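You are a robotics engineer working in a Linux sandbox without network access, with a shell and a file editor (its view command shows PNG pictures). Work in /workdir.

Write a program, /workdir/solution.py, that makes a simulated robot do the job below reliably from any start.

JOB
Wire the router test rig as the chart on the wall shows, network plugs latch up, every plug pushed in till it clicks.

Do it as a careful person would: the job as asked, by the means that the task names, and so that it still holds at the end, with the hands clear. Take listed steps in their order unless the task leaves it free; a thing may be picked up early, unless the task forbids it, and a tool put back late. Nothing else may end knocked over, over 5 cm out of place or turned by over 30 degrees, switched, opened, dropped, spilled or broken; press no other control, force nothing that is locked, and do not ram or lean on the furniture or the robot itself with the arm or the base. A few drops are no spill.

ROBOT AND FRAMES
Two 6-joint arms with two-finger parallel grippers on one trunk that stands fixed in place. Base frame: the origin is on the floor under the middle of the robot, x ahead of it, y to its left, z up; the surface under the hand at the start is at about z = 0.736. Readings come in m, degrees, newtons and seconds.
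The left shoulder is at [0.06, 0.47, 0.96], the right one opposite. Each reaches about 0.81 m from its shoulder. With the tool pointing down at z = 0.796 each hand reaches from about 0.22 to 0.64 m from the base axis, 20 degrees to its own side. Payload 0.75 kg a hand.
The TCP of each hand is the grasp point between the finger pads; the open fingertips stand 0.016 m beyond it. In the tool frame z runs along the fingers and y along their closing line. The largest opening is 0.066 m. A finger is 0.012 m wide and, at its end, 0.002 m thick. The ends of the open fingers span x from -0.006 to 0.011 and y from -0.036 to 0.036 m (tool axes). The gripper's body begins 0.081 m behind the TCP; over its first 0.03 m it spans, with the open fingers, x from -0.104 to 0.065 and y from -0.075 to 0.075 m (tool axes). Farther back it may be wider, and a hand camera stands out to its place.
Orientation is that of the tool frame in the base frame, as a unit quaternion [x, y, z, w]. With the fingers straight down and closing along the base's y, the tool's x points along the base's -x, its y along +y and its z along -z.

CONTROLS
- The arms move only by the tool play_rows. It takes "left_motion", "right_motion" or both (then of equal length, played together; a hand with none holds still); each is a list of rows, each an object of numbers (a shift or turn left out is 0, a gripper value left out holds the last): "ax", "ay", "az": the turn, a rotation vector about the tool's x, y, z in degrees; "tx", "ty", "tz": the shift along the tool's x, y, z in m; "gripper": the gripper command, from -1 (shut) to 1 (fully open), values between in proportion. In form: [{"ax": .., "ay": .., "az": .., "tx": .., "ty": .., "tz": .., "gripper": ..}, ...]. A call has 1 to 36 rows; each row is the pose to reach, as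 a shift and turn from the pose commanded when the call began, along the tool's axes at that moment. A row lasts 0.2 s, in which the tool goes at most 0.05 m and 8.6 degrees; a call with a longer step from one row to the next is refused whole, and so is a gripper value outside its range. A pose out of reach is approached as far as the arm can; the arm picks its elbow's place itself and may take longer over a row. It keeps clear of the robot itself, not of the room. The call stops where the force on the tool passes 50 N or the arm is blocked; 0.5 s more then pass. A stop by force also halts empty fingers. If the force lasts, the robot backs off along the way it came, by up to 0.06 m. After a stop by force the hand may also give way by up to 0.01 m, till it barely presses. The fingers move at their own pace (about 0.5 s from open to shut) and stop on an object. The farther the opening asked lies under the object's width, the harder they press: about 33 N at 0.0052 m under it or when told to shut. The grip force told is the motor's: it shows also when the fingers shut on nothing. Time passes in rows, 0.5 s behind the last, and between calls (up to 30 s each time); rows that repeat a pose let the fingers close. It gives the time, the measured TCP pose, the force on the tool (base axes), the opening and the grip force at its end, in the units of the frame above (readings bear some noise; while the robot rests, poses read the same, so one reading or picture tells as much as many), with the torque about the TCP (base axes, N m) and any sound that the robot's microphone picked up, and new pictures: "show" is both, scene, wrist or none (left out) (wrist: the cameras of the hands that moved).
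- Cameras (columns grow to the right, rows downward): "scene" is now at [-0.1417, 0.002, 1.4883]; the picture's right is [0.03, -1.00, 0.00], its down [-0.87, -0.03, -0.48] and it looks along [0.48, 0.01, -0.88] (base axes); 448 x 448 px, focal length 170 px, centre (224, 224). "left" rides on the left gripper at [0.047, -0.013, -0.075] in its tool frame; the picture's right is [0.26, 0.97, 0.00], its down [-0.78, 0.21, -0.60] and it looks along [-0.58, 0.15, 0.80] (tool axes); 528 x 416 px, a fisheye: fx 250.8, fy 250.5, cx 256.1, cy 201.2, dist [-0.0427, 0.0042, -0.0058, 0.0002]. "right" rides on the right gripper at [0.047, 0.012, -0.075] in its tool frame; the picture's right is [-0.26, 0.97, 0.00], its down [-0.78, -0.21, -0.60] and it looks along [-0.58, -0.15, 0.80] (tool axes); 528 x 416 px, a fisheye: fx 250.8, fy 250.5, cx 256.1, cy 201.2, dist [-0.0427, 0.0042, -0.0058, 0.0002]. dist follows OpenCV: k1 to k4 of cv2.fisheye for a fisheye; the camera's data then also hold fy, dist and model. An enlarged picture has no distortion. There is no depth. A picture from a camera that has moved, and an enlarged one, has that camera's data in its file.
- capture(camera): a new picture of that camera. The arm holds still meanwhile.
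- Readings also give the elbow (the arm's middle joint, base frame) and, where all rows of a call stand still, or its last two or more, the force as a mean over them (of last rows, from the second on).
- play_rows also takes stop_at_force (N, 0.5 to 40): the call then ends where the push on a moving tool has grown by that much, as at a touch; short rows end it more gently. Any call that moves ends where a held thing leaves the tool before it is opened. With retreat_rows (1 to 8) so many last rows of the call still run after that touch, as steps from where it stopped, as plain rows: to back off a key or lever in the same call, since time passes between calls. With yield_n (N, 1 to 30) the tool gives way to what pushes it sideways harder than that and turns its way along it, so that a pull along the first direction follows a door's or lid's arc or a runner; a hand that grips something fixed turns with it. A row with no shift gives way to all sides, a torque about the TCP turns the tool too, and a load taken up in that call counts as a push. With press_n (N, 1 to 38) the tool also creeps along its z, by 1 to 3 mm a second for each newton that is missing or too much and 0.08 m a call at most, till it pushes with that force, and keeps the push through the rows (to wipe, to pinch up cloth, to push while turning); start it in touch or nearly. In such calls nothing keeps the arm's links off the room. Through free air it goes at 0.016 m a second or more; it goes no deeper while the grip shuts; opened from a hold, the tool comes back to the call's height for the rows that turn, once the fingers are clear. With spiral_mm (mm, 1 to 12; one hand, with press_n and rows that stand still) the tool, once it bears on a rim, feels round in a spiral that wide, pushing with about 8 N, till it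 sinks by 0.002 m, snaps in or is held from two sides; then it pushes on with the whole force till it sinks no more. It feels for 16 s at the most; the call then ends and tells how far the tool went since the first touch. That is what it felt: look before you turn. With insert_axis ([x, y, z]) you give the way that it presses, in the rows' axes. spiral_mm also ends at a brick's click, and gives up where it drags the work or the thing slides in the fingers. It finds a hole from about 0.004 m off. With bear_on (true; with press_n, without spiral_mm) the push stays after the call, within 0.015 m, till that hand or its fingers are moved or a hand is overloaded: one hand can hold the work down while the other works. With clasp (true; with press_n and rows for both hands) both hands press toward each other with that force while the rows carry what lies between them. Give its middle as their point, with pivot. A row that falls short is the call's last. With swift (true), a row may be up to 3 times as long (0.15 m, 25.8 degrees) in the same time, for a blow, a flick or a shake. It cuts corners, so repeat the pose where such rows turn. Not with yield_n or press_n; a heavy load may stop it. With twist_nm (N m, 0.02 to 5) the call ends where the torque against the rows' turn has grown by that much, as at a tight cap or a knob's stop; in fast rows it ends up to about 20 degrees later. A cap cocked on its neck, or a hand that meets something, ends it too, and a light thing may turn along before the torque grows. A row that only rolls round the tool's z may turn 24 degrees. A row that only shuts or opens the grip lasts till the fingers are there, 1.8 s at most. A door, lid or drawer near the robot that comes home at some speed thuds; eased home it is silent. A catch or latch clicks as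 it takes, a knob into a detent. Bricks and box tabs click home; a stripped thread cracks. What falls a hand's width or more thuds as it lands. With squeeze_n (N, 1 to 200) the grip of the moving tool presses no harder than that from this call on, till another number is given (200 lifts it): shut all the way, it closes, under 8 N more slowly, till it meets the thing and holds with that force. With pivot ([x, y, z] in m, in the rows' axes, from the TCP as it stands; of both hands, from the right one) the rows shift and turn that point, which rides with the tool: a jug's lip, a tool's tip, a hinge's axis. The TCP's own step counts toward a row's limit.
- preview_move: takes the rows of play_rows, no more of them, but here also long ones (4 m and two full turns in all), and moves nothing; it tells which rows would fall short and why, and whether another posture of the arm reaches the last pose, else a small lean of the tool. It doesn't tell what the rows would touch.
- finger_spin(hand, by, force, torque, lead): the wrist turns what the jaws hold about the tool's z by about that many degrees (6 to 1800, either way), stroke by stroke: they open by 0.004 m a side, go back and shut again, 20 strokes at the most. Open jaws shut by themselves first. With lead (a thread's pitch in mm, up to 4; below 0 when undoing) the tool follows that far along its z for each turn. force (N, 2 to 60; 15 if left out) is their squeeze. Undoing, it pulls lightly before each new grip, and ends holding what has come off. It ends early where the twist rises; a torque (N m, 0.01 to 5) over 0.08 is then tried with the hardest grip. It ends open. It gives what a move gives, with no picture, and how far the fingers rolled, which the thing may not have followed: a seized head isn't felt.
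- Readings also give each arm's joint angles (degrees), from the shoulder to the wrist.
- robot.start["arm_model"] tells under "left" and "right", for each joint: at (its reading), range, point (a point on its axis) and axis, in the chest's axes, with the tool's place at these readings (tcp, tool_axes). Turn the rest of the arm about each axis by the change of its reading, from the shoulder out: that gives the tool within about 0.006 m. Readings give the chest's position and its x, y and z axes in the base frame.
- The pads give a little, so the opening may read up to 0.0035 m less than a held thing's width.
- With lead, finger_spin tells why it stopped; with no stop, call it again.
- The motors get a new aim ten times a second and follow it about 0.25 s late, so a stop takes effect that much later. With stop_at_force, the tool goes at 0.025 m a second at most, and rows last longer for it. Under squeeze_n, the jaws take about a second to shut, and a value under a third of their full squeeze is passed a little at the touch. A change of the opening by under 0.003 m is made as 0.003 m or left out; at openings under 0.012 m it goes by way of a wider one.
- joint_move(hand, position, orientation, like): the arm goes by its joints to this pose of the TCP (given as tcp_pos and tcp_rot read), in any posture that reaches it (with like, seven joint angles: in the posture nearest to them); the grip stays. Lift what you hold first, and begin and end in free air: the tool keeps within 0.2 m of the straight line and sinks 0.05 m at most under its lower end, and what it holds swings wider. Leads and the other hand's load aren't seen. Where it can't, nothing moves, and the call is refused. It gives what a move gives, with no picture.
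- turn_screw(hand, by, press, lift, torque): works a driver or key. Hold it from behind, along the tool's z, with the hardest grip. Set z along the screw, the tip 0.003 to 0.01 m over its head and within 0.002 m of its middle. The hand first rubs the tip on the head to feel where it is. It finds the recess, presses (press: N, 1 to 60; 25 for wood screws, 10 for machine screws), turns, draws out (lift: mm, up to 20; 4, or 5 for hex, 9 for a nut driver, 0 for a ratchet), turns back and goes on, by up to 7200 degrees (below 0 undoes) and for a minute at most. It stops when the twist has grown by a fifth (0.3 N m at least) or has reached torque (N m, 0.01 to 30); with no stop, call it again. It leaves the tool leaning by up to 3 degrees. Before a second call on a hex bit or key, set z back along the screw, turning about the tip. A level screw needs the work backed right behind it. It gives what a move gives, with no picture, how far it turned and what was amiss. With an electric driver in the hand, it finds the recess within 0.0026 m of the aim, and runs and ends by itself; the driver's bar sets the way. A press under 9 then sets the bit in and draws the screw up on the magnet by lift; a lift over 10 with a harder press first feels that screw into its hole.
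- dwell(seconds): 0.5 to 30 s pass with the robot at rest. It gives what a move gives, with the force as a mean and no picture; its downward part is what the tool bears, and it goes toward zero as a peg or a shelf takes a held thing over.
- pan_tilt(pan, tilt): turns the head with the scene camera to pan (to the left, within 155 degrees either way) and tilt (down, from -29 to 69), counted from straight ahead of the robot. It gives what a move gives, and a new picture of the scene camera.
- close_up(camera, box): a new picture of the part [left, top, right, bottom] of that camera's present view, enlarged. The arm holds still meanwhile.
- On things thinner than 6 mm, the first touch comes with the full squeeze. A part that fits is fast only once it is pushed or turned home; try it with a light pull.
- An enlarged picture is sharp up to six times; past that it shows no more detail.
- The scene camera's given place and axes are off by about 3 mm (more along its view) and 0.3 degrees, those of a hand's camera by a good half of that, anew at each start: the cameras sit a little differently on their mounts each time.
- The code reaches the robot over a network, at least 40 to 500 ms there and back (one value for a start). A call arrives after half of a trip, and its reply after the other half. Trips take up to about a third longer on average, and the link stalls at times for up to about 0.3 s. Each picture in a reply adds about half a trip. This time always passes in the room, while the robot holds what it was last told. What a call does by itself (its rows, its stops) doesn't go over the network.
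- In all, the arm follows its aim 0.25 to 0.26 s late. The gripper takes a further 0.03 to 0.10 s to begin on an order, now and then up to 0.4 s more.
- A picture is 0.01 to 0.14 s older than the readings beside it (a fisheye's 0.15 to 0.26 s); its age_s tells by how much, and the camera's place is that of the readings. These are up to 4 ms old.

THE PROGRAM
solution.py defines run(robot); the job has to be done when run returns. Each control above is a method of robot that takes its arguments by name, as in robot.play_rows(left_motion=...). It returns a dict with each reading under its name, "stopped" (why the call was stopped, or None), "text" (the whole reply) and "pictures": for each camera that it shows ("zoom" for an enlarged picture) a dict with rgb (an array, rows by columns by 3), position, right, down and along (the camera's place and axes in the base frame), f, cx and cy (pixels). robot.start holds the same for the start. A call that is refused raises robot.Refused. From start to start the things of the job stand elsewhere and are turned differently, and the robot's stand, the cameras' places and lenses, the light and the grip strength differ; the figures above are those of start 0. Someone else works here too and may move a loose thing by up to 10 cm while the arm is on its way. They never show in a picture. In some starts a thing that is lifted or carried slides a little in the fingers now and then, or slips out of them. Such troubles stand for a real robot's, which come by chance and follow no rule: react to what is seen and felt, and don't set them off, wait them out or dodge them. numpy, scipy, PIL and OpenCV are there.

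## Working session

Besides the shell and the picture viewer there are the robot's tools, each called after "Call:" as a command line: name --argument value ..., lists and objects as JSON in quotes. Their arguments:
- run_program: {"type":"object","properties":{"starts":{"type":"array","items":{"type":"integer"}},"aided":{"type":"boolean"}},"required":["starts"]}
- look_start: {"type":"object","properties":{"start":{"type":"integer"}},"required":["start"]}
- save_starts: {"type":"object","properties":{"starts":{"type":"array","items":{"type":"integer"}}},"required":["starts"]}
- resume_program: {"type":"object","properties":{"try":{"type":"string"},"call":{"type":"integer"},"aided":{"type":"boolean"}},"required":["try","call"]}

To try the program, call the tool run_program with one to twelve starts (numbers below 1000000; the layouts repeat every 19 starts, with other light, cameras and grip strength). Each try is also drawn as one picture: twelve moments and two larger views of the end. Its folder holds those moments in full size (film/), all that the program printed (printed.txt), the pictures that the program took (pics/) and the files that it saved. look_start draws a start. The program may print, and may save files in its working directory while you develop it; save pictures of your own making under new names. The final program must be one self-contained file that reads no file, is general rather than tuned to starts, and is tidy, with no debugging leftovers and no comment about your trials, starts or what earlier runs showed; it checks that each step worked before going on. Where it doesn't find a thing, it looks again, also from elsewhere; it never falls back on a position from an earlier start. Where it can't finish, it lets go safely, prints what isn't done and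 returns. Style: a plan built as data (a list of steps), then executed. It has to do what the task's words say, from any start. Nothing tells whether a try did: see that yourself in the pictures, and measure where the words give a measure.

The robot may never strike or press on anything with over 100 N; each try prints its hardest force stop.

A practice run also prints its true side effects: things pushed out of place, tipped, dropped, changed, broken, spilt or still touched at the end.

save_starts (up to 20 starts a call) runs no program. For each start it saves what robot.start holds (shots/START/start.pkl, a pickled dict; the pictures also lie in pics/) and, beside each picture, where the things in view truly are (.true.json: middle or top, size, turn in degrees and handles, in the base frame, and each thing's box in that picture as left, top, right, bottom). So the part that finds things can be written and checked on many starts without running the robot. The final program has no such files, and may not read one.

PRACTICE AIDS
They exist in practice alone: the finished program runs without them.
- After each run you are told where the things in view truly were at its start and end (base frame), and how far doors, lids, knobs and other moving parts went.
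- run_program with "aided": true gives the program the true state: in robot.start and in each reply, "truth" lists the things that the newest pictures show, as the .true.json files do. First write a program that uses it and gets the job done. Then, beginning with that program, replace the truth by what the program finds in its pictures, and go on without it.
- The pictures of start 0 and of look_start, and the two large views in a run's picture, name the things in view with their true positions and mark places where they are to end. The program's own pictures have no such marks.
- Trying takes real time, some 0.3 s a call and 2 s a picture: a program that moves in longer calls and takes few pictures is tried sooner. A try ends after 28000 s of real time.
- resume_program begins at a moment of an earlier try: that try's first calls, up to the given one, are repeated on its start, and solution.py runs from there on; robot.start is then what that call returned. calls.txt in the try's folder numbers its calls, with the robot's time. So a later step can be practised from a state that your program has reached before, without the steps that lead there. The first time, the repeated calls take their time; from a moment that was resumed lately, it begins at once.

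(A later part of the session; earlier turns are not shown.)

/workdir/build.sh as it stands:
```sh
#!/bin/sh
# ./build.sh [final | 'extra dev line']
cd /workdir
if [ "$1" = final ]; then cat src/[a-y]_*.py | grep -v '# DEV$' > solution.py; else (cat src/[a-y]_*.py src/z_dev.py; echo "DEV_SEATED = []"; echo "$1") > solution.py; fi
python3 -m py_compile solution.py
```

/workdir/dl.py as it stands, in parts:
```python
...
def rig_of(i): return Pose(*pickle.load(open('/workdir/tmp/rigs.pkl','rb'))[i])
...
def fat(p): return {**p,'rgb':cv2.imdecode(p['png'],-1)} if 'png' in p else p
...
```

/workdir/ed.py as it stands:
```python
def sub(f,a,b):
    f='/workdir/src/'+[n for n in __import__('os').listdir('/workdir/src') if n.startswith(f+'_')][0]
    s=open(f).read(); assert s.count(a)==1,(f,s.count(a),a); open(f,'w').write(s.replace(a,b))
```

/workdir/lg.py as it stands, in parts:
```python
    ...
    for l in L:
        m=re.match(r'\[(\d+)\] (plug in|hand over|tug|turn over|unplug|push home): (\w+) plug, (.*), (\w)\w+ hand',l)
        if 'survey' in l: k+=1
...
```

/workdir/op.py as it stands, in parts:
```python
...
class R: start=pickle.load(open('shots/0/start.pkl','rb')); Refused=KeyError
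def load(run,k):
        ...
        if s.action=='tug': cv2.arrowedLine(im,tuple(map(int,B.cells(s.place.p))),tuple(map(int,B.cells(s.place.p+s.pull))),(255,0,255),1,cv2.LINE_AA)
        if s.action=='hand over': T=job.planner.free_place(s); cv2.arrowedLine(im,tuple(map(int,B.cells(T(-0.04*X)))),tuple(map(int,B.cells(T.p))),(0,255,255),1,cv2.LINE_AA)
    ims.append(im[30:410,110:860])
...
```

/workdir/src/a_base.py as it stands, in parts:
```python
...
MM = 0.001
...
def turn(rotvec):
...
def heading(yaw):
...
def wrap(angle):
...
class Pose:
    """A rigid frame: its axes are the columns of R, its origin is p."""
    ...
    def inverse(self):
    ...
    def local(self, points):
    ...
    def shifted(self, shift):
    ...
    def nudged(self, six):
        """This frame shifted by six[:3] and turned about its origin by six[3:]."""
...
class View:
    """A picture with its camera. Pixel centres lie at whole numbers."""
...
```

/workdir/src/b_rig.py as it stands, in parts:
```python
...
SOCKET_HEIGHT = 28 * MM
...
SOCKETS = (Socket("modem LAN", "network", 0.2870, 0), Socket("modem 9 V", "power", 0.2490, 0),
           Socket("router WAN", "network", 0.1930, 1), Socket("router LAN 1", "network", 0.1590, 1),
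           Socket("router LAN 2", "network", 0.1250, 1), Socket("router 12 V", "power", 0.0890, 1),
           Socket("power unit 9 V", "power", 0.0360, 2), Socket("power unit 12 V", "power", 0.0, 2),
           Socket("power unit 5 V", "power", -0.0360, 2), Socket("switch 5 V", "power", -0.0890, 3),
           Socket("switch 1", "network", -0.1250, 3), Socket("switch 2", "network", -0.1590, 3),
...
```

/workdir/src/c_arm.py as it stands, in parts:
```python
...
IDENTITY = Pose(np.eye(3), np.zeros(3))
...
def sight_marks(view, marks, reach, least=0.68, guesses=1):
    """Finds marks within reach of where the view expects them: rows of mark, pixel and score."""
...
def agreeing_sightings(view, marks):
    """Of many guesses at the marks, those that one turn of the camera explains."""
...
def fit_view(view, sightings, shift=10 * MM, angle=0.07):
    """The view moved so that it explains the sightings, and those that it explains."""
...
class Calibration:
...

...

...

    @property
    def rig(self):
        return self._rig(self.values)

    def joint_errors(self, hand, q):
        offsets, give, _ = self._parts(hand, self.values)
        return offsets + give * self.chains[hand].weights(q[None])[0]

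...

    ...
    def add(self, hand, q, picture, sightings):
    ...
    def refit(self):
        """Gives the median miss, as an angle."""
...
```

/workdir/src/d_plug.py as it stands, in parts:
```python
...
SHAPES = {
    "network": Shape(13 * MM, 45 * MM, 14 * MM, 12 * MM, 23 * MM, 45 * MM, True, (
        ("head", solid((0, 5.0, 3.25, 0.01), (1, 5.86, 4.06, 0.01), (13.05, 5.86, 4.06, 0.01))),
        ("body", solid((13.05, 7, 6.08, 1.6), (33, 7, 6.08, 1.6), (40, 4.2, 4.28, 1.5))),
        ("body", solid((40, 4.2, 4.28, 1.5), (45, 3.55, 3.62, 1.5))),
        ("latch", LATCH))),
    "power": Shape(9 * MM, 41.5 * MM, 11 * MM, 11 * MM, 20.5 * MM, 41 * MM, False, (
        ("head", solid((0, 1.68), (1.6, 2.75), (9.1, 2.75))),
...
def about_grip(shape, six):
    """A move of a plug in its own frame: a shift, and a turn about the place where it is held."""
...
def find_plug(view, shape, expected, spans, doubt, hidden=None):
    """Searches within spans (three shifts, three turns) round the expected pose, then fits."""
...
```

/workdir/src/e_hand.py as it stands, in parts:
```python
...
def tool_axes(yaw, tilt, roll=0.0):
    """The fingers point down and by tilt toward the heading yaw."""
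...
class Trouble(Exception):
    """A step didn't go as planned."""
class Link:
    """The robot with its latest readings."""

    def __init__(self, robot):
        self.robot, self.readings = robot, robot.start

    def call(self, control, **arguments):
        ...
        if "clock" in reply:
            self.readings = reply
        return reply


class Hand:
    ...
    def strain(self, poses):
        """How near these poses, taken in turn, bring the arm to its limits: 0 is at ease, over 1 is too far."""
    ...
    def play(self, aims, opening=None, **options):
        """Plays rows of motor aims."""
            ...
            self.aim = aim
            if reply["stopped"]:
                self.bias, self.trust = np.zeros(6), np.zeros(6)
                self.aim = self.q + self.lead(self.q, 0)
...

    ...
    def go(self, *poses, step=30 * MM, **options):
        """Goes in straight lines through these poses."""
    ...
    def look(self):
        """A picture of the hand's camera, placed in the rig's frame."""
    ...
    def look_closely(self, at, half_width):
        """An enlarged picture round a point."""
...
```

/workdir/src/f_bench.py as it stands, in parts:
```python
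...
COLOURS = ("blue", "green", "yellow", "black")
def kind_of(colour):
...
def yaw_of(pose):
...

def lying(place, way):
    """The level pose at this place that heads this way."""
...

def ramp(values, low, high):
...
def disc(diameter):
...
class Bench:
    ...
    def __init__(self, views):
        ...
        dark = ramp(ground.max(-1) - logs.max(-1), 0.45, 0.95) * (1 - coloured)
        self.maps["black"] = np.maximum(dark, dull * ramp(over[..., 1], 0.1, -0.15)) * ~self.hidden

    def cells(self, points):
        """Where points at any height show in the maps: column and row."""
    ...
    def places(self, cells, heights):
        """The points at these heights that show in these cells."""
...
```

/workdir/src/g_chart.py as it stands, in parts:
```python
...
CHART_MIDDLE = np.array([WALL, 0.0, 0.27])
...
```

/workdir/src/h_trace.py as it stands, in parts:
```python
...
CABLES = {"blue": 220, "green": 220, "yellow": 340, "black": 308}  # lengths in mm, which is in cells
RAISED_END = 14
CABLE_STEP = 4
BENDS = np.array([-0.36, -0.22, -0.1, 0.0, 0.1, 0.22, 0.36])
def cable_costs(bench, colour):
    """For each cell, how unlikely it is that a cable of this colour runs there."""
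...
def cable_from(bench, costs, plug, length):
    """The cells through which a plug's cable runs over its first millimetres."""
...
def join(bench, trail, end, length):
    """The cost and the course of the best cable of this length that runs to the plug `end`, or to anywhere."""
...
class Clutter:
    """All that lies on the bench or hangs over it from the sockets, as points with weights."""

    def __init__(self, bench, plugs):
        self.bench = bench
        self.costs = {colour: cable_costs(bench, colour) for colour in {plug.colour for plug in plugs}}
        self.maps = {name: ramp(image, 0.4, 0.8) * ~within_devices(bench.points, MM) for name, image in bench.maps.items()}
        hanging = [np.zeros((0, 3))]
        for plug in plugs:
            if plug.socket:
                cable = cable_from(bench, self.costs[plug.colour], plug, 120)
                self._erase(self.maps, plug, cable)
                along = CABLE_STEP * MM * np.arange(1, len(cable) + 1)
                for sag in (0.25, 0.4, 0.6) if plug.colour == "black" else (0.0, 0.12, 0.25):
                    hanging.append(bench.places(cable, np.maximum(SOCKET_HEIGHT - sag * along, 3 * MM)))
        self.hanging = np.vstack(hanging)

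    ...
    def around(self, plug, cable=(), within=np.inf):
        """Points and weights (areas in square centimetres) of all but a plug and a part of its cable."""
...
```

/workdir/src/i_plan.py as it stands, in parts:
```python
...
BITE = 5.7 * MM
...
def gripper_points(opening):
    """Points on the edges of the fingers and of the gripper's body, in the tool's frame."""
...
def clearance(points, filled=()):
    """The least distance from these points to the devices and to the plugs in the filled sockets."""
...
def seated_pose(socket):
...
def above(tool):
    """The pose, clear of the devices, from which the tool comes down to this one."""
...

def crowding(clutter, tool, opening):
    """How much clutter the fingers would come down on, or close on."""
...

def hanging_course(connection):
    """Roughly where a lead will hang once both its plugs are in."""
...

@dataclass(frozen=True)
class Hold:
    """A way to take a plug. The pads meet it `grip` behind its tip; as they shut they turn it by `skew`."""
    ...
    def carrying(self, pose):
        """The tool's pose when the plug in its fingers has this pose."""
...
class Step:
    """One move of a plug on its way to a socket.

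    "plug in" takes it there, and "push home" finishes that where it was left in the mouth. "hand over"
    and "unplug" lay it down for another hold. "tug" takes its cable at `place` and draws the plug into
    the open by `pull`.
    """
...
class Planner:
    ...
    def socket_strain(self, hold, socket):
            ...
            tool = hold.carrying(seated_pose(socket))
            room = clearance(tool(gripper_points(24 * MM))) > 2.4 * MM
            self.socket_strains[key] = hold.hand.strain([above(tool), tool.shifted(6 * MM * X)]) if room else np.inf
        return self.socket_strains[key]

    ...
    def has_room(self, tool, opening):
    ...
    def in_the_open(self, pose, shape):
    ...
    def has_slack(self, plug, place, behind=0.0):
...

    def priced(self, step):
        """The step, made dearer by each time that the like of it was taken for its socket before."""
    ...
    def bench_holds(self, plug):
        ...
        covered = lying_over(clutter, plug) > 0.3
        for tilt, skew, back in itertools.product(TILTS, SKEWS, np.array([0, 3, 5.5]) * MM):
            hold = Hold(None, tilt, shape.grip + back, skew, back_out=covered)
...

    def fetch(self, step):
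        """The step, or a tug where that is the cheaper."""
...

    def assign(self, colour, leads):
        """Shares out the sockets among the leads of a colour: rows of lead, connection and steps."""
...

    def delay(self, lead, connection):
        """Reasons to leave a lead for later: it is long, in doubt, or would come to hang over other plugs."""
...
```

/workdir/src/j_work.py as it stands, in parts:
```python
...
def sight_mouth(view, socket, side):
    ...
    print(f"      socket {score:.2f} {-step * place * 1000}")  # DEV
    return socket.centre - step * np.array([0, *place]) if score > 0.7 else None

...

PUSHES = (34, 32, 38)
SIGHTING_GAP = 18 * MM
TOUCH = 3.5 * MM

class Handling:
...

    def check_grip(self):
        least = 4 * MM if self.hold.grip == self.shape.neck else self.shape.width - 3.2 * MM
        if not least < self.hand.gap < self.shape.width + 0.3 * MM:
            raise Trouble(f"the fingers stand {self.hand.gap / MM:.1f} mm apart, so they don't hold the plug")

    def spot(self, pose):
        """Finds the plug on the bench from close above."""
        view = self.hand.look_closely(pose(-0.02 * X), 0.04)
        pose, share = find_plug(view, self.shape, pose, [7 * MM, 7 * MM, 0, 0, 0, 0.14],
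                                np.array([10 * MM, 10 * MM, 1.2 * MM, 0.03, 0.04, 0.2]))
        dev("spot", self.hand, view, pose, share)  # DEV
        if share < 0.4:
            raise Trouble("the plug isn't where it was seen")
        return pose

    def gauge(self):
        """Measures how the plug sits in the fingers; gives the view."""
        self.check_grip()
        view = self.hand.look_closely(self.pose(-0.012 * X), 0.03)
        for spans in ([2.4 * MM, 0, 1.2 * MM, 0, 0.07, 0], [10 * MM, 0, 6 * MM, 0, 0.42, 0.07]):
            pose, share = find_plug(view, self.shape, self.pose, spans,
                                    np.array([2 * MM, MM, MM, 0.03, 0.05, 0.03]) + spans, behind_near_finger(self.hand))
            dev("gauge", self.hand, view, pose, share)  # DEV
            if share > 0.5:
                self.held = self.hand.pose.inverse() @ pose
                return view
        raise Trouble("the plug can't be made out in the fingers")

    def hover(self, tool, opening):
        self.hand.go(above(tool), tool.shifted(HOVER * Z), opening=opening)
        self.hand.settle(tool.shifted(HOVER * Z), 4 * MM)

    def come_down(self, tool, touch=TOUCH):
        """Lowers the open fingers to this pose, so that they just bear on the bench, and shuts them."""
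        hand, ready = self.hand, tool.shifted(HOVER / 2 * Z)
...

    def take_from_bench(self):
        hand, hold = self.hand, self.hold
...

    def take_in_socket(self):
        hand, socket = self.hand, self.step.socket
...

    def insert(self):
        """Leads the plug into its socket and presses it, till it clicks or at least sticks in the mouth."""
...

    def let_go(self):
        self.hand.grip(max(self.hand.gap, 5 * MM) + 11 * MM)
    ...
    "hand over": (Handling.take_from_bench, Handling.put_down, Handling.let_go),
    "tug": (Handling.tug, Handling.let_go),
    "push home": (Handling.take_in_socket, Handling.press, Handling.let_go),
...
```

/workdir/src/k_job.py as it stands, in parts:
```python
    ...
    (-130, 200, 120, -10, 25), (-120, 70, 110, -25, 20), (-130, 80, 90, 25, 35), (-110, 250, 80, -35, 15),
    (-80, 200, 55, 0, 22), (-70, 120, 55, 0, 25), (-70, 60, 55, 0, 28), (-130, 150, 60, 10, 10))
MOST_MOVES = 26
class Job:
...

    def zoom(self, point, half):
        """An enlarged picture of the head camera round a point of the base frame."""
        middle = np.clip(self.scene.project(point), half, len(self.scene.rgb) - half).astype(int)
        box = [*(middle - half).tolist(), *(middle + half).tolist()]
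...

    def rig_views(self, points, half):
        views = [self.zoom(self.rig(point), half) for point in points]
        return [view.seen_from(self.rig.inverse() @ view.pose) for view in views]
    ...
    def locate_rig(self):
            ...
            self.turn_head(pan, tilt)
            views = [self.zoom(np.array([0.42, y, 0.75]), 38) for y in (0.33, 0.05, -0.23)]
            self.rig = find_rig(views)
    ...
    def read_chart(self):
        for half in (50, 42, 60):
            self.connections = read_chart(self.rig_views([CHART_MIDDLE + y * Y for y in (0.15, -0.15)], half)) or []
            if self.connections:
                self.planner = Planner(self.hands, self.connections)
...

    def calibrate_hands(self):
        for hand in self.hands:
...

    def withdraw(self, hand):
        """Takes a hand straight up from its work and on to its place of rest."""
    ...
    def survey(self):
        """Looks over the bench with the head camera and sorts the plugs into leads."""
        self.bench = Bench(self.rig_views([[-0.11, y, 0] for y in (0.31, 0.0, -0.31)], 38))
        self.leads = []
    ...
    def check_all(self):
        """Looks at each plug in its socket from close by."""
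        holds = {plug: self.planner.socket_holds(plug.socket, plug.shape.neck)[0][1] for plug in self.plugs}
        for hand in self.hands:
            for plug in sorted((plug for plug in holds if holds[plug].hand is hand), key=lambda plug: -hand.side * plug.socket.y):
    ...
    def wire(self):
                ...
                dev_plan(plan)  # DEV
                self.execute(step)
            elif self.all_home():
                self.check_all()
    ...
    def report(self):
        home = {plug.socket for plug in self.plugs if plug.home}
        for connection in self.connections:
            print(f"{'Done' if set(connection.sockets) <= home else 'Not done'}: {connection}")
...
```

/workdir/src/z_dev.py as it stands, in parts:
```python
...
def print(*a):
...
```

```bash
cd /workdir && python3 - <<'EOF'
import sys; sys.path.insert(0,'/workdir')
from dl import *
P=pickle.load(open('tmp/plugs.pkl','rb')); print(type(P), str(P[0] if not isinstance(P,dict) else P[0])[:200])
for i in range(19):
    rig=rig_of(i); out=[]
    for t in P[i]:
        c=t[0]; R,p=[x for x in t if isinstance(x,np.ndarray)][:2]; out.append((round(p[1]*1000),round(p[0]*1000),{'blue':'B','green':'G','yellow':'Y','black':'k'}[c]))
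    print(i,f'rig {rig.p[0]*1000:.0f},{rig.p[1]*1000:.0f}',' '.join(f'{c}{y}/{-x}' for y,x,c in sorted(out,reverse=True)))
EOF
```

```text
<class 'dict'> [('blue', array([[ 0.5341,  0.8454, -0.0007],
       [-0.8454,  0.5341,  0.0017],
       [ 0.0018, -0.0003,  1.    ]]), array([-0.1118,  0.233 ,  0.006 ]), np.float32(0.9986434)), ('blue', array([[ 0.
0 rig 472,65 B252/76 B233/112 k159/38 k119/50 k107/134 k2/56 Y-50/36 Y-107/18 k-146/67 k-187/69 G-243/118 G-267/121
1 rig 463,75 B317/82 B276/74 k149/10 k91/14 k84/87 k41/38 Y-42/19 Y-65/8 k-99/94 k-178/60 G-254/112 G-308/133
2 rig 490,121 B287/104 k247/27 B245/103 k138/109 k93/129 k19/100 Y-17/26 Y-59/21 k-140/135 k-151/108 G-228/77 G-276/192
3 rig 459,-4 B244/47 B204/35 k195/101 k155/91 k56/29 k23/55 Y-7/16 Y-75/24 k-147/57 k-164/79 G-229/97 G-256/109
4 rig 515,122 B385/128 B333/19 k194/38 k136/43 k123/70 k88/77 Y18/84 Y-54/101 k-91/83 k-117/87 G-241/76 G-258/120
5 rig 485,19 B298/143 B256/134 k161/120 k139/90 k98/52 k81/29 Y9/68 Y-23/60 k-138/100 k-150/107 G-212/66 G-313/98
6 rig 470,-9 k508/141 B381/31 B321/45 k170/41 k86/31 k65/70 Y0/65 Y-81/17 k-122/50 k-176/71 G-242/104 G-277/119
7 rig 458,-33 B309/119 B271/117 k190/74 k128/84 k72/91 k34/86 Y-57/54 Y-103/38 k-111/118 k-158/63 G-218/71 G-260/68
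8 rig 467,1 B308/31 B241/66 k154/55 k113/45 k47/91 k29/80 Y-6/4 Y-65/46 k-77/74 k-143/112 G-174/23 G-215/18
9 rig 452,-43 k480/281 B266/124 B231/105 k162/54 k119/55 k28/77 k-5/61 Y-59/48 k-118/21 Y-134/166 G-212/93 G-254/88
10 rig 467,9 B421/27 B304/44 k199/62 k120/87 k66/84 k51/48 Y-4/64 Y-70/61 k-128/95 k-175/107 G-246/102 G-267/107
11 rig 464,33 B323/14 B242/65 k200/32 k144/25 k73/26 k71/53 Y2/99 k-51/82 Y-73/56 k-176/25 G-243/102 G-267/99
12 rig 458,-2 B319/-26 B231/4 k164/72 k127/53 k62/82 k-13/54 Y-46/33 Y-63/39 k-72/34 k-143/28 G-228/94 G-281/108
13 rig 458,-23 B278/90 B263/92 k197/124 k160/100 k101/53 k18/79 Y-16/40 Y-132/42 k-150/78 k-189/94 G-211/80 G-279/9
14 rig 445,-8 B293/114 B246/182 k190/78 k141/51 k37/54 k28/83 Y3/16 Y-142/13 k-173/45 k-197/30 G-240/62 G-281/69
15 rig 449,51 B258/95 B221/113 k190/16 k160/4 k59/73 k43/94 Y-60/34 Y-130/37 k-146/36 k-171/74 G-221/58 G-258/63
16 rig 465,5 B303/16 B237/45 k178/56 k111/30 k69/67 k27/63 Y12/49 Y-9/15 k-122/50 k-157/74 G-214/117 G-244/131
17 rig 442,-38 B340/48 B282/22 k179/29 k122/39 k79/160 k51/62 Y-5/127 k-109/68 Y-112/24 k-198/73 G-203/51 G-237/38
18 rig 437,10 B381/70 B300/34 k132/61 k77/67 k42/34 k-14/39 Y-18/56 Y-53/11 k-134/111 k-168/74 G-220/79 G-262/72
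```

```bash
cd /workdir && mkdir -p old/src_019 && cp src/* old/src_019/ && cat > tmp/ed1.py <<'EOF'
import sys; sys.path.insert(0,'/workdir')
from ed import sub
# --- 2. zoom boxes, unseen cells
sub('k','''    def zoom(self, point, half):
        """An enlarged picture of the head camera round a point of the base frame."""
''','''    def zoom(self, point, half_width):
        """An enlarged picture of the head camera round a point of the base frame."""
        half = max(38, round(half_width / self.scene.pose.local(point)[2] * self.scene.focal[0]))
''')
sub('k','''    def rig_views(self, points, half):
        views = [self.zoom(self.rig(point), half) for point in points]''','''    def rig_views(self, points, half_width):
        views = [self.zoom(self.rig(point), half_width) for point in points]''')
sub('k','np.array([0.42, y, 0.75]), 38)','np.array([0.42, y, 0.75]), 0.19)')
sub('k','''        for half in (50, 42, 60):
            self.connections = read_chart(self.rig_views([CHART_MIDDLE + y * Y for y in (0.15, -0.15)], half)) or []
''','''        for half_width in (0.22, 0.19, 0.27):
            self.connections = read_chart(self.rig_views([CHART_MIDDLE + y * Y for y in (0.15, -0.15)], half_width)) or []
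''')
sub('k','for y in (0.31, 0.0, -0.31)], 38))','for y in (0.3, 0.02, -0.26)], 0.175))')
sub('f','''* ~self.hidden
''','''* ~self.hidden
        self.maps["black"] *= cv2.erode(seen.astype(np.uint8), disc(5))
''')
# --- 3. calibration poses
sub('k','''    (-80, 200, 55, 0, 22), (-70, 120, 55, 0, 25), (-70, 60, 55, 0, 28), (-130, 150, 60, 10, 10))''','''    (-130, 150, 65, 10, 10), (-80, 200, 55, 0, 22), (-70, 120, 55, 0, 25), (-70, 60, 55, 0, 28))''')
s=open('src/k_job.py').read(); a=s.index('    def calibrate_hands'); b=s.index('    def withdraw')
sub('k',s[a:b],'''    def calibrate(self, hand):
        """Shows the rig to a hand's camera from several sides; the near ones come once the hand's place is known."""
        miss, shots = np.inf, self.calibration.shots[hand.name]
        for shift in (0, 20, 40):
            for x, y, z, yaw, tilt in CALIBRATION_POSES:
                axes = tool_axes(np.radians(yaw * hand.side), np.radians(tilt))
                poses = (Pose(axes, np.array([x, (y + out) * hand.side, z]) * MM) for out in range(shift, 130, 30))
                pose = next((pose for pose in poses if hand.strain([pose]) < 1.1), None)
                if pose is None or (x > -100 and miss > 0.004):
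                    continue
                hand.go(pose)
                view = hand.look()
                rough, _ = fit_view(view, agreeing_sightings(view, self.marks))
                _, sightings = fit_view(view, sight_marks(rough, self.marks, 5 * MM))
                if len(sightings) >= 4:
                    self.calibration.add(hand.name, hand.q, view.picture, sightings)
                    miss = self.calibration.refit()
            print(f"   {hand.name} {len(shots)} shots, miss {miss * 250:.2f}")  # DEV
            if miss <= 0.004 and len(shots) >= 6:
                return
        raise Trouble(f"the {hand.name} camera doesn't make out the rig")

    def calibrate_hands(self):
        for hand in self.hands:
            self.calibrate(hand)
            self.withdraw(hand)

''')
# --- 1. pressing
sub('e','''            if reply["stopped"]:
                self.bias''','''            if reply["stopped"] or "press_n" in options:
                self.bias''')
sub('e','''        self.robot, self.readings = robot, robot.start
''','''        self.robot, self.readings, self.sounds = robot, robot.start, ""
''')
sub('e','''    """The robot with its latest readings."""''','''    """The robot with its latest readings and all that it has heard."""''')
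sub('e','''            self.readings = reply
''','''            self.readings = reply
            self.sounds += str(reply.get("heard") or "")
''')
sub('j','score > 0.7 else None','score > 0.62 else None')
sub('j','PUSHES = (34, 32, 38)','PUSHES = ((34, 3), (34, 6), (38, 5))  # force in N, width of the feeling spiral in mm')
# --- 5. grips
sub('d','12 * MM, 23 * MM, 45 * MM','12 * MM, 25 * MM, 45 * MM'); sub('d','11 * MM, 20.5 * MM, 41 * MM','11 * MM, 21.5 * MM, 41 * MM')
sub('i','np.array([0, 3, 5.5]) * MM','np.array([0, 2.5, 4.5]) * MM')
sub('i','''            room = clearance(tool(gripper_points(24 * MM))) > 2.4 * MM
            self.socket_strains[key] = hold.hand.strain([above(tool), tool.shifted(6 * MM * X)]) if room else np.inf
''','''            tightness = (8 - clearance(tool(gripper_points(24 * MM))) / MM) / 5.5
            self.socket_strains[key] = max(tightness, hold.hand.strain([above(tool), tool.shifted(6 * MM * X)]))
''')
# --- 7. clutter
sub('h','''    def __init__(self, bench, plugs):
        self.bench = bench
        self.costs = {colour: cable_costs(bench, colour) for colour in {plug.colour for plug in plugs}}''','''    def __init__(self, bench, mates):
        self.bench = bench
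        self.costs = {colour: cable_costs(bench, colour) for colour in {plug.colour for plug in mates}}''')
sub('h','''        for plug in plugs:
            if plug.socket:
                cable = cable_from(bench, self.costs[plug.colour], plug, 120)
''','''        for plug, mate in mates.items():
            if plug.socket:
                cable = cable_from(bench, self.costs[plug.colour], plug, CABLES[plug.colour] // 2 + 16 * bool(mate.socket))
''')
sub('h','''                for sag in (0.25, 0.4, 0.6) if plug.colour == "black" else (0.0, 0.12, 0.25):
                    hanging.append(bench.places(cable, np.maximum(SOCKET_HEIGHT - sag * along, 3 * MM)))
''','''                for slope, floor in SAGS[kind_of(plug.colour)]:
                    hanging.append(bench.places(cable, np.maximum(SOCKET_HEIGHT - slope * along, floor * MM)))
''')
sub('h','''RAISED_END = 14
''','''SAGS = {"power": ((0.12, 14), (0.3, 6), (0.6, 3)),  # how a cable may hang from a socket: slope, least height in mm
        "network": ((0.0, 3), (0.12, 3), (0.25, 3))}
RAISED_END = 14
''')
EOF
python3 tmp/ed1.py && cat > tmp/r1.py <<'EOF'
import sys; sys.path.insert(0,'/workdir')
from dl import *
np.set_printoptions(precision=1)
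def fmt(T): return f'{(T.p*1000)[2]:.1f} {Rotation.from_matrix(T.R).as_euler("ZYX",degrees=True)[1:]}'
for d in sorted(glob.glob('runs/019*')):
    for tag,kind,pic,cam,tool,gap,pose in pickle.load(open(d+'/pics.pkl','rb')):
        if 'spot' in tag and kind=='network':
            v=View(fat(pic),Pose(*cam)); T=Pose(*pose); L=lying(T.p*[1,1,0]+6*MM*Z,T.R[:,0]); out=[]
            for roll,sp in ((0,0),(0,0.42),(np.pi/2,0)):
                t0=time.time(); P,s=find_plug(v,SHAPES[kind],L@IDENTITY.nudged(np.r_[0,0,0,roll,0,0]),[7*MM,7*MM,0,sp,0,0.14],np.array([10*MM,10*MM,1.5*MM,0.2,0.06,0.2])); out.append(f'{fmt(P)} {s:.2f}')
            print(d[-1],tag,' | '.join(out))
EOF
python3 tmp/r1.py
```

```text
5 53 spot 0.94 4.4 [-0.5  0.1] 0.94 | 4.4 [-0.5  0.1] 0.94 | 3.6 [ 3.9 93.3] 0.50
5 82 spot 0.98 4.8 [ 2.2 -9. ] 0.98 | 4.8 [ 2.2 -9. ] 0.98 | 0.3 [ -4.7 103.8] 0.42
5 101 spot 0.94 5.4 [  0.6 -11.2] 0.94 | 5.4 [  0.6 -11.2] 0.94 | 3.6 [ 3.5 86.5] 0.37
5 114 spot 0.96 5.2 [  0.7 -10.9] 0.95 | 5.2 [  0.7 -10.9] 0.95 | 2.1 [ 6.1 94.4] 0.32
5 141 spot 0.95 5.2 [  0.7 -11.3] 0.95 | 5.2 [  0.7 -11.3] 0.95 | 7.0 [-0.8 93.9] 0.40
5 224 spot 0.89 4.8 [-0.9 -0.5] 0.90 | 4.8 [-0.9 -0.5] 0.90 | 3.7 [ 3.3 88.2] 0.43
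5 266 spot 0.70 6.4 [ -0.4 -10.3] 0.70 | 6.4 [ -0.4 -10.3] 0.70 | 5.0 [ 3.2 78.1] 0.36
5 307 spot 0.90 6.4 [  0.5 -11.9] 0.91 | 6.4 [  0.5 -11.9] 0.91 | 4.7 [ 4.8 78.8] 0.48
5 395 spot 0.40 6.5 [ -0.3 -11.3] 0.56 | 6.5 [ -0.3 -11.3] 0.56 | 13.7 [-3.3 77.1] 0.37
5 403 spot 0.54 6.2 [ -0.8 -11.5] 0.61 | 6.2 [ -0.8 -11.5] 0.61 | 12.7 [-0.9 93.3] 0.42
5 527 spot 0.92 4.6 [-0.7 -0.7] 0.91 | 4.6 [-0.7 -0.7] 0.91 | 3.3 [ 3.3 98.6] 0.46
5 558 spot 0.83 5.0 [-0.7 -0.4] 0.83 | 5.0 [-0.7 -0.4] 0.83 | 3.7 [ 3.4 78.9] 0.38
5 579 spot 0.53 7.9 [ 1.4 -7.5] 0.52 | 11.3 [-4.8 -8.2] 0.93 | 8.7 [-2.8 78.7] 0.39
6 52 spot 0.85 5.0 [-0.5 -0.1] 0.85 | 5.0 [-0.5 -0.2] 0.85 | 3.7 [ 3.3 82.1] 0.41
6 71 spot 0.94 4.7 [-0.6  0.6] 0.94 | 4.7 [-0.6  0.6] 0.94 | 3.3 [ 1.6 80.2] 0.40
6 98 spot 0.97 3.8 [7.  4.7] 0.96 | 3.8 [7.  4.7] 0.96 | 2.3 [ 9.8 80.7] 0.32
6 181 spot 0.93 4.7 [-0.6  0.1] 0.92 | 4.7 [-0.6  0.1] 0.92 | 3.2 [  3.8 100.2] 0.48
6 211 spot 0.93 5.9 [-0.5 11.5] 0.94 | 5.9 [-0.5 11.5] 0.94 | 4.5 [  3.3 102. ] 0.59
6 301 spot 0.94 4.8 [-0.2  0.1] 0.94 | 4.8 [-0.2  0.1] 0.94 | 3.4 [  2.1 101.3] 0.46
6 331 spot 0.95 5.1 [-0.8  0.1] 0.95 | 5.1 [-0.8  0.1] 0.95 | 3.8 [  0.8 101.3] 0.53
6 405 spot 0.37 3.9 [  8.9 -12.6] 0.96 | 3.9 [  8.9 -12.6] 0.96 | 5.4 [ 7.2 95.7] 0.41
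6 428 spot 0.94 4.2 [ 6.  -8.5] 0.94 | 4.2 [ 6.  -8.5] 0.94 | 3.7 [10.9 73.3] 0.46
7 108 spot 0.92 5.2 [-0.5 -0.3] 0.92 | 5.2 [-0.5 -0.3] 0.92 | 4.4 [ 4.6 92.5] 0.48
7 137 spot 0.96 4.8 [2.5 7.7] 0.96 | 4.8 [2.5 7.7] 0.96 | 3.1 [ 6.4 95.6] 0.45
7 222 spot 0.79 4.5 [-0.8  0.3] 0.79 | 4.5 [-0.8  0.3] 0.79 | 3.8 [ 4.5 85.8] 0.40
7 248 spot 0.89 4.6 [ 1.7 -8.4] 0.91 | 4.6 [ 1.7 -8.4] 0.91 | 3.5 [ 5.3 91.6] 0.47
7 276 spot 0.93 4.9 [-0.5  0.1] 0.93 | 4.9 [-0.5  0.1] 0.93 | 3.6 [ 4.3 99.3] 0.49
7 305 spot 0.88 4.3 [-0.4 -0. ] 0.88 | 4.3 [-0.4 -0.1] 0.87 | 3.3 [ 3.1 97.2] 0.53
```

```bash
cd /workdir && cat > tmp/ed2.py <<'EOF'
import sys; sys.path.insert(0,'/workdir')
from ed import sub
def between(f,a,b,new):
    import os
    s=open('/workdir/src/'+[n for n in os.listdir('/workdir/src') if n.startswith(f+'_')][0]).read(); i=s.index(a); j=s.index(b,i) if b else len(s); sub(f,s[i:j],new)
between('j','    def check_grip','    def hover','''    def check_grip(self):
        least = 4 * MM if self.hold.grip == self.shape.neck else self.shape.width - 3.2 * MM
        if not least < self.hand.gap < self.shape.width + (1.3 if self.shape.latch else 0.3) * MM:
            raise Trouble(f"the fingers stand {self.hand.gap / MM:.1f} mm apart, so they don't hold the plug")

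    def spot(self, expected):
        """Finds the plug on the bench from close above; it may lie askew, on a cable or on its side."""
        view, rolls = self.hand.look_closely(expected(-0.02 * X), 0.04), self.shape.latch
        doubt, (pose, share) = np.array([10 * MM, 10 * MM, 1.5 * MM, 0.01 + 0.2 * rolls, 0.06, 0.2]), (expected, 0.0)
        for up, roll, spans in SPOTTINGS[:2 + rolls]:
            if share < 0.8:
                start = expected @ about_grip(self.shape, np.array([0, 0, up, roll, 0, 0]))
                found = find_plug(view, self.shape, start, np.multiply(spans, [1, 1, 1, rolls, 1, 1]), doubt)
                pose, share = found if found[1] > share + 0.15 else (pose, share)
        dev("spot", self.hand, view, pose, share)  # DEV
        if share < 0.4:
            raise Trouble("the plug isn't where it was seen")
        return pose

    def gauge(self):
        """Measures how the plug sits in the fingers; gives the view."""
        self.check_grip()
        view = self.hand.look_closely(self.pose(-0.012 * X), 0.03)
        doubt = np.array([2 * MM, MM, MM, 0.03 + 0.05 * self.shape.latch, 0.05, 0.03])
        for spans in np.array([[2.4 * MM, 0, 1.2 * MM, 0, 0.07, 0], [10 * MM, 0, 10 * MM, 0, 0.42, 0.07]]):
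            spans = spans if abs(self.held.R[1, 1]) > 0.7 else spans[[0, 2, 1, 3, 5, 4]]
            pose, share = find_plug(view, self.shape, self.pose, spans, doubt + spans, behind_near_finger(self.hand))
            dev("gauge", self.hand, view, pose, share)  # DEV
            if share > 0.5:
                self.held = self.hand.pose.inverse() @ pose
                return view
        raise Trouble("the plug can't be made out in the fingers")

''')
sub('j','SIGHTING_GAP = 18 * MM\n','''SPOTTINGS = (  # searches for a plug on the bench: how far raised, how far rolled, spans
    (0, 0, [7 * MM, 7 * MM, 0, 0, 0, 0.14]), (4 * MM, 0, [8 * MM, 8 * MM, 0, 0.35, 0.14, 0.14]),
    (MM, np.pi / 2, [7 * MM, 7 * MM, 0, 0.35, 0, 0.14]))
TURN_OVERS = np.radians([50, -50, -50, 50, 50, 50])
SIGHTING_GAP = 18 * MM
''')
between('j','    def take_from_bench','    def take_in_socket','''    def square_to(self, pose):
        """The tool's pose for taking a plug from the bench, rolled like the plug as far as there is room."""
        hold, tool = self.hold, self.hold.tool(pose)
        axis = lying(pose(-hold.grip * X), pose.R[:, 0])
        lean = np.clip(wrap(4 * roll_of(pose)) / 4, -0.45, 0.45) * self.shape.latch
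        for share in (1.0, 0.5) if abs(lean) > 0.05 else ():
            rolled = on_bench(axis.nudged(np.r_[0, 0, 0, share * lean * axis.R[:, 0]]) @ axis.inverse() @ tool, hold.opening)
            if self.planner.has_room(rolled, hold.opening) and self.hand.strain([rolled]) < 1.15:
                return rolled
        return tool

    def take_from_bench(self):
        hand, hold = self.hand, self.hold
        self.hover(hold.tool(self.step.plug.pose), max(hold.opening, min(32 * MM, hold.opening + 8 * MM)))
        pose = self.spot(self.step.plug.pose)
        tool = self.square_to(pose)
        self.come_down(tool)
        grip = hold.grip + (tool.p - hand.pose.p) @ pose.R[:, 0]
        level = Pose(turn((roll_of(pose) - wrap(4 * roll_of(pose)) / 4) * X), self.shape.height / 2 * Z)
        self.held = replace(hold, grip=grip, skew=0.0).tool(level).inverse() @ level
        self.check_grip()
        if hold.back_out:
            hand.go(hand.pose.shifted(3 * MM * Z - 25 * MM * heading(yaw_of(self.pose))), step=8 * MM)
        hand.go(hand.pose.shifted(25 * MM * Z - 6 * MM * X), step=8 * MM)
        view = self.gauge()
        if self.shape.latch and (abs(roll_of(self.pose)) > 1 or not shows_latch(view, self.pose)):
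            self.step.action = "turn over"
            raise Trouble("the plug isn't latch up")

''')
between('j','    def insert','    def let_go','''    def back_off(self):
        """Draws the plug straight out of the mouth."""
        for _ in range(3):
            if self.mouth is not None and self.pose.p[0] > -9 * MM:
                with suppress(Trouble):
                    self.hand.go(self.hand.pose.shifted(-(self.pose.p[0] + 15 * MM) * X), step=4 * MM, free=False)

    def insert(self):
        """Leads the plug into its socket and presses it, till it clicks or at least sticks in the mouth."""
        hand, socket = self.hand, self.step.socket
        self.carry(IDENTITY.shifted(socket.centre - (SIGHTING_GAP + 2 * MM) * X))
        for attempt in range(3):
            if attempt:
                self.back_off()
                self.gauge()
            hand.go(self.tool_for(IDENTITY.shifted(socket.centre - SIGHTING_GAP * X)), step=5 * MM)
            seen = sight_mouth(self.gauge(), socket, hand.side)
            home = self.tool_for(seated_pose(socket))
            print(f"      held {self.held.p * 1000} room {clearance(home(gripper_points(self.shape.width))) * 1000:.1f}")  # DEV
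            if clearance(home(gripper_points(self.shape.width))) < 0.8 * MM or hand.strain([home]) > 1.25:
                raise Trouble("the plug sits badly in the fingers")
            self.mouth = socket.centre if seen is None else seen
            for depth in (-12, -8, -5, -2, 1, 3):
                hand.go(self.tool_for(IDENTITY.shifted(self.mouth + depth * MM * X)), free=depth < 0)
            self.press()
            if self.clicked:
                return
        if self.pose.p[0] < 4 * MM:
            raise Trouble("the plug doesn't go in")

    def press(self):
        """Pushes the plug in, feeling for the mouth, and listens for its click."""
        for push, spiral in PUSHES:
            before = self.pose.p - self.mouth  # DEV
            reply = self.hand.play([self.hand.aim] * 5, press_n=push, spiral_mm=spiral, insert_axis=(X @ self.hand.pose.R).tolist())
            print(f"      press {before * 1000} -> {(self.pose.p - self.mouth) * 1000} {reply.get('heard')} {str(reply['stopped'])[28:70]}")  # DEV
            self.clicked = "snap" in str(reply.get("heard")) and self.pose.p[0] > self.shape.head - 4 * MM
            if self.clicked or self.pose.p[0] < 4 * MM:
                return
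            self.check_grip()
            self.pressed |= bool(reply["stopped"])

    def put_down(self):
        """Lays the plug on an open place, or else where it lay before. One that isn't latch up is tipped over."""
        hand, step = self.hand, self.step
        self.back_off()
        place = self.planner.free_place(step)
        step.place = place or lying(step.plug.pose.p * [1, 1, 0] + BITE * Z - 0.05 * X * bool(step.plug.socket), step.plug.pose.R[:, 0])
        roll = roll_of(self.pose) - wrap(4 * roll_of(self.pose)) / 4
        if step.action == "turn over":
            roll += TURN_OVERS[self.planner.count(step.socket, "turn over") % len(TURN_OVERS)]
        laid = step.place @ Pose(turn(roll * X), np.zeros(3))
        self.carry(laid.shifted(20 * MM * Z))
        tool = self.tool_for(laid)
        lowest = tool(gripper_points(self.shape.width))[:, 2].min()
        hand.go(tool.shifted(max(0.0, -lowest) * Z), step=5 * MM, free=False)

''')
sub('j','''    "tug": (''','''    "lay aside": (Handling.take_from_bench, Handling.put_down, Handling.let_go),
    "tug": (''')
sub('f','''def lying(place, way):''','''def roll_of(pose):
    return np.arctan2(pose.R[2, 1], pose.R[2, 2])


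def lying(place, way):''')
sub('i','''def crowding(''','''def on_bench(tool, opening):
    """The tool moved up or down between its fingers till the lower fingertip just meets the bench."""
    up = Z - tool.R[2, 1] * tool.R[:, 1]
    return tool.shifted(-tool(gripper_points(opening))[:, 2].min() / up[2] * up)


def crowding(''')
between('i','def hanging_course','@dataclass(frozen=True)\nclass Hold','''def covering(connection, places):
    """How far a lead, once it is plugged in, will bar the fingers from these places on the bench; up to 1."""
    left, right = (socket.y for socket in connection.sockets)
    angles, depth = np.linspace(0, np.pi, 50), 0.62 * CABLES[connection.colour] * MM - (left - right) / 2
    loop = np.c_[-32 * MM - depth * np.sin(angles), (left + right) / 2 + (left - right) / 2 * np.cos(angles)]
    bodies = list(itertools.product(np.linspace(-32 * MM, 0, 5), (left, right)))
    raised = 1 - 0.6 * (connection.colour == "black") * ramp(places[..., 0], -0.08, -0.12)
    return np.maximum(raised * ramp(KDTree(loop).query(places[..., :2])[0], 26 * MM, 10 * MM),
                      ramp(KDTree(bodies).query(places[..., :2])[0], 36 * MM, 24 * MM))


def landing(connection, socket):
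    """The sockets under which a stiff network lead pushes its loose plug when the other goes into this socket."""
    left, right = connection.sockets
    return {other for other in SOCKETS if socket.kind == "network" and right.y < other.y < left.y and abs(other.y - socket.y) < 0.1}


''')
sub('i','''    "plug in" takes it there, and "push home" finishes that where it was left in the mouth. "hand over"
    and "unplug" lay it down for another hold. "tug" takes its cable at `place` and draws the plug into
    the open by `pull`.''','''    "plug in" takes it there, and "push home" finishes that where it was left in the mouth. "hand over",
    "turn over" and "unplug" lay it down at `place` for another hold, "lay aside" to make way for another
    lead. "tug" takes its cable at `place` and draws the plug into the open by `pull`.''')
sub('i','''    def priced(self, step):''','''    def count(self, socket, *actions):
        """How often steps of these kinds were taken for a socket."""
        return sum(taken.socket == socket and taken.action in actions for taken in self.taken)

    def connection_of(self, socket):
        return next(connection for connection in self.connections if socket in connection.sockets)

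    def unfinished(self, besides):
        return [connection for connection in self.connections
                if besides not in connection.sockets and not set(connection.sockets) <= set(self.filled)]

    def priced(self, step):''')
between('i','    def fetch','    def assign','''    def in_socket(self, action, plug, grip, cost):
        """The cheapest step of this kind for a plug that sits in a socket, or None."""
        steps = [self.priced(Step(action, plug, plug.socket, hold, cost + own)) for own, hold in self.socket_holds(plug.socket, grip)]
        return min(steps, key=lambda step: step.cost, default=None)

    def fetch(self, step):
        """The step itself or, where that is cheaper, a tug at its cable or a fresh start with the whole lead."""
        options, mate = [step], self.mates[step.plug]
        if step.cost > 4.5:
            options.append(self.tug(step.plug, step.socket))
        if step.cost > 14 and mate.socket:
            options.append(self.in_socket("unplug", mate, mate.shape.grip + 2 * MM, 14 + 4 * self.count(mate.socket, "unplug")))
        return min(filter(None, options), key=lambda option: option.cost)

    def mend(self, plug, lead):
        """The step that a plug in a socket still needs, or None."""
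        partner, = set(self.connection_of(plug.socket).sockets) - {plug.socket}
        astray = lead.margin > 10 and self.mates[plug].socket != (partner if partner in self.filled else None)
        if plug.home and not astray:
            return None
        pushes = self.count(plug.socket, "push home", "unplug") % 4
        action = "unplug" if astray or pushes == 3 else "push home"
        return self.in_socket(action, plug, plug.shape.neck if action == "push home" and pushes else plug.shape.grip + 2 * MM, -20)

''')
between('i','    def delay',None,'''    def blocking(self, connection):
        """How many other leads would have no clear place for their second plug once this one is in."""
        def blocked(other, filled):
            firsts = [socket for socket in other.sockets if socket in filled] or other.sockets
            return all(landing(other, socket) & filled for socket in firsts)

        return sum(blocked(other, {*self.filled, *connection.sockets}) > blocked(other, {*self.filled})
                   for other in self.unfinished(connection.sockets[0]))

    def delay(self, lead, connection):
        """Reasons to leave a lead for later: it is in doubt, or would be in the way of others."""
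        cost = 12 * self.blocking(connection) + 3 * sum(covering(connection, plug.pinch) for plug in self.holds if plug not in lead.plugs)
        if any(plug.socket for plug in lead.plugs):
            cost += 1.5 * max(0.0, 8 - lead.margin) - 8
        return cost + sum(10 * max(0.0, 0.8 - plug.score) for plug in lead.plugs if plug.score)

    def stranding(self, step):
        """How awkwardly the lead's other plug would come to lie if this one went in first."""
        mate, socket = self.mates[step.plug], step.socket
        if mate.socket or step.plug.socket:
            return 0.0
        cost = 2 * len(landing(self.connection_of(socket), socket) & set(self.filled))
        if CABLES[mate.colour] > 250:
            passed = (mate.pinch[1] - socket.y) * (mate.pinch[1] - step.plug.pinch[1]) < 0
            return cost + 2.5 * max(passed, ramp(abs(mate.pinch[1] - socket.y), 30 * MM, 12 * MM))
        tip = seated_pose(socket)(step.plug.pose.local(mate.pose.p))
        return cost + 40 * max(0.0, tip[0] + 5 * MM) + 80 * max(0.0, -0.29 - tip[1])

    def make_way(self, first, takes):
        """The steps that lay aside the plugs over which the lead of the first step will hang."""
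        connection, steps = self.connection_of(first.socket), []
        for take in takes:
            if (take.socket not in connection.sockets and take.cost < 7 and self.count(take.socket, "lay aside") < 2
                    and covering(connection, take.plug.pinch) > 0.6):
                step = replace(take, action="lay aside")
                place = self.free_place(step)
                if place and covering(connection, place(-step.plug.shape.grip * X)) < 0.3:
                    steps.append(step)
        return steps

    def plan(self, bench, leads):
        """The steps that can be taken now, the most pressing first."""
        self.mates = {plug: mate for lead in leads for plug, mate in (lead.plugs, lead.plugs[::-1])}
        self.bench, self.clutter, self.bench_strains = bench, Clutter(bench, self.mates), {}
        self.filled = [plug.socket for plug in self.mates if plug.socket]
        self.holds = {plug: self.bench_holds(plug) if plug.score else [] for plug in self.mates if not plug.socket}
        plan, takes = [self.mend(plug, lead) for lead in leads for plug in lead.plugs if plug.socket], []
        for colour in COLOURS:
            for lead, connection, steps in self.assign(colour, leads):
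                takes += steps
                steps = [self.fetch(step) for step in steps]
                shared = self.delay(lead, connection) + 0.3 * sum(min(step.cost, 8) for step in steps)
                plan += [replace(step, cost=0.7 * step.cost + self.stranding(step) + shared) for step in steps]
        plan = sorted((step for step in plan if step and step.hold), key=lambda step: step.cost)
        return self.make_way(plan[0], takes) + plan if plan and plan[0].action == "plug in" else plan

    def free_place(self, step):
        """An open place to lay the plug down, from where a hand can take it on to its socket; or None."""
        plug, shape, mate = step.plug, step.plug.shape, self.mates[step.plug]
        x, y, yaws = (axis.ravel() for axis in np.mgrid[-0.19:-0.035:0.01, -0.28:0.3:0.005, -0.6:0.61:0.3])
        tips, ways = np.c_[x, y, np.full(len(x), BITE)], np.c_[np.cos(yaws), np.sin(yaws), np.zeros(len(x))]
        bodies = tips - np.linspace(5 * MM, 38 * MM, 6)[:, None, None] * ways
        room = KDTree(self.clutter.around(plug)[0][:, :2]).query(bodies[..., :2])[0].min(0)
        pinches = tips - shape.grip * ways
        costs = 250 * np.maximum(0, 19 * MM - room) + 0.5 * np.abs(yaws)
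        costs += sum(3 * covering(other, pinches) for other in self.unfinished(step.socket))
        costs += sum(1.5 * (np.linalg.norm(tips - taken.place.p, axis=1) < 25 * MM) for taken in self.taken
                     if taken.socket == step.socket and taken.place and taken.action != "tug")
        costs += 3 * ((pinches[:, 1] - mate.pinch[1]) * (plug.pinch[1] - mate.pinch[1]) < 0)
        to_here, to_socket = {"lay aside": (20, 2), "unplug": (5, 0)}.get(step.action, (5, 7.5))
        costs += to_here * np.linalg.norm(pinches - plug.pinch + 0.08 * X * bool(plug.socket), axis=1)
        costs += to_socket * np.linalg.norm(tips - step.socket.centre, axis=1)
        onward = [hold for _, hold in self.socket_holds(step.socket, shape.grip + 2.5 * MM)] + [step.hold] * (step.action == "lay aside")
        for index in np.argsort(costs)[:2500]:
            pose = lying(tips[index], ways[index])
            tool = step.hold.carrying(pose)
            if (self.in_the_open(pose, shape) and self.has_slack(plug, pose(-shape.length * X)) and self.has_room(tool, 28 * MM)
                    and step.hold.hand.strain([tool]) < 0.95
                    and any(hold.hand.strain([above(hold.tool(pose)), hold.tool(pose)]) < 0.8 for hold in onward)):
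                return pose
        return None
''')
sub('f','''    @property
    def collar(self):''','''    @property
    def pinch(self):
        return self.pose(-self.shape.grip * X)

    @property
    def collar(self):''')
sub('k','''for plug in self.plugs}
        for hand''','''for plug in self.plugs if plug.home}
        for hand''')
sub('k','''                self.execute(step)
''','''                pops = self.link.sounds.count("pop") + (step.action == "unplug")
                self.execute(step)
                if self.link.sounds.count("pop") > pops:
                    self.check_all()
''')
EOF
python3 tmp/ed2.py && cat >> ed.py <<'EOF'
def between(f,a,b,new):
    import os
    s=open('/workdir/src/'+[n for n in os.listdir('/workdir/src') if n.startswith(f+'_')][0]).read(); i=s.index(a); j=s.index(b,i) if b else len(s); sub(f,s[i:j],new)
EOF
sed -i "s/if s.action=='hand over': T=/if s.action in ('hand over','lay aside'): T=/" op.py && sed -i 's/turn over|unplug/lay aside|unplug/' lg.py && grep -h "heard\|press" runs/01[789]*/log.txt | grep -o "heard.*\|\] [a-zA-Z, ]* )" | sort | uniq -c; ./build.sh && python3 op.py 019_start5 0 6 10 13 19 22
```

```text
      5 ] None )
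     30 ] snap )
      1 heard pop
      4 heard thud
0 time 9.0 3.1 [30, 38, 38]
   plug in green 13 right 25 0 28 28 False 0.4 [ -97.9 -312.9    5.6] [-34.1   0.7   0.5] 0.95
   plug in green 12 right 25 0 28 28 False 0.9 [ -65.9 -211.8    5.5] [-3.   0.8 -0.6] 0.97
   plug in blue 2 left 25 0 28 28 False 1.5 [-134.4  255.8    5.7] [18.9  0.5  0.6] 0.94
   plug in blue 0 left 25 0 25 28 False 1.5 [-143.   298.4    5.7] [12.   0.5  0.4] 0.91
6 time 7.6 2.8 [34, 39, 39]
   plug in blue 2 left 25 0 28 28 False 1.5 [-134.4  255.8    5.7] [18.9  0.6  0.6] 0.95
   plug in blue 0 left 25 0 25 28 False 1.5 [-143.   298.4    5.7] [12.1  0.5  0.4] 0.92
   plug in black 7 left 25 0 22 25 False 2.8 [-28.7  80.7   4.8] [16.2  1.7 -0.1] 0.96
   plug in yellow 4 left 25 0 28 28 False 3.4 [-68.1   8.7   5.7] [-2.4  0.4  0.3] 0.98
10 time 8.3 2.8 [67, 34, 39]
   tug blue 0 left 12 0 0 15 False -3.0 [ -1.5 255.    5.6] [ 4.   0.9 -0.5] 0.7
   plug in black 7 left 25 0 22 25 False 2.8 [-28.7  80.7   4.9] [16.2  1.4 -0.1] 0.96
   plug in yellow 10 right 25 0 28 28 False 3.4 [-59.4 -23.    5.9] [3.5 0.2 0.1] 0.96
   plug in black 5 left 25 0 22 25 False 4.9 [-48.7 100.7   4.9] [4.2 1.5 0. ] 0.96
13 time 7.0 3.1 [67, 33, 37]
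   tug blue 0 left 12 0 0 15 False -3.4 [ -0.4 252.2   5.7] [ 0.4  0.7 -0.3] 0.71
   plug in yellow 10 right 25 0 28 28 False 3.3 [-59.4 -23.1   5.8] [3.4 0.2 0.1] 0.97
   plug in yellow 4 left 25 0 28 28 False 5.3 [-68.    8.7   5.6] [-2.4  0.6  0.3] 0.98
   tug black 7 left 12 0 0 15 False 6.4 [-28.6  80.7   4.8] [16.1  1.6 -0.1] 0.96
19 time 9.7 3.0 [53, 95, 36]
   tug black 7 left 12 0 0 15 False 0.7 [-10.9  72.7   4.7] [13.1  1.9 -0. ] 0.94
   unplug blue 2 left 25 0 27 24 False 6.7 [ 13. 193.  28.] [0. 0. 0.] 0.94
   tug yellow 4 left 12 0 0 15 False 9.5 [-68.1  10.    5.5] [-0.8  0.9  0.6] 0.96
   tug yellow 10 left 12 0 0 15 False 10.5 [-64.9  -1.9   5.8] [10.1  0.3 -0.6] 0.95
22 time 7.0 3.0 [70, 71, 70]
   unplug blue 2 left 25 0 27 24 False 6.7 [ 13. 193.  28.] [0. 0. 0.] 0.94
   tug yellow 4 left 12 0 0 15 False 11.1 [-68.5   8.    5.8] [-2.6  0.3 -0.1] 0.86
   tug yellow 10 right 12 0 0 15 False 11.5 [-64.5  -2.8   5.7] [9.5 0.7 0.1] 0.83
```

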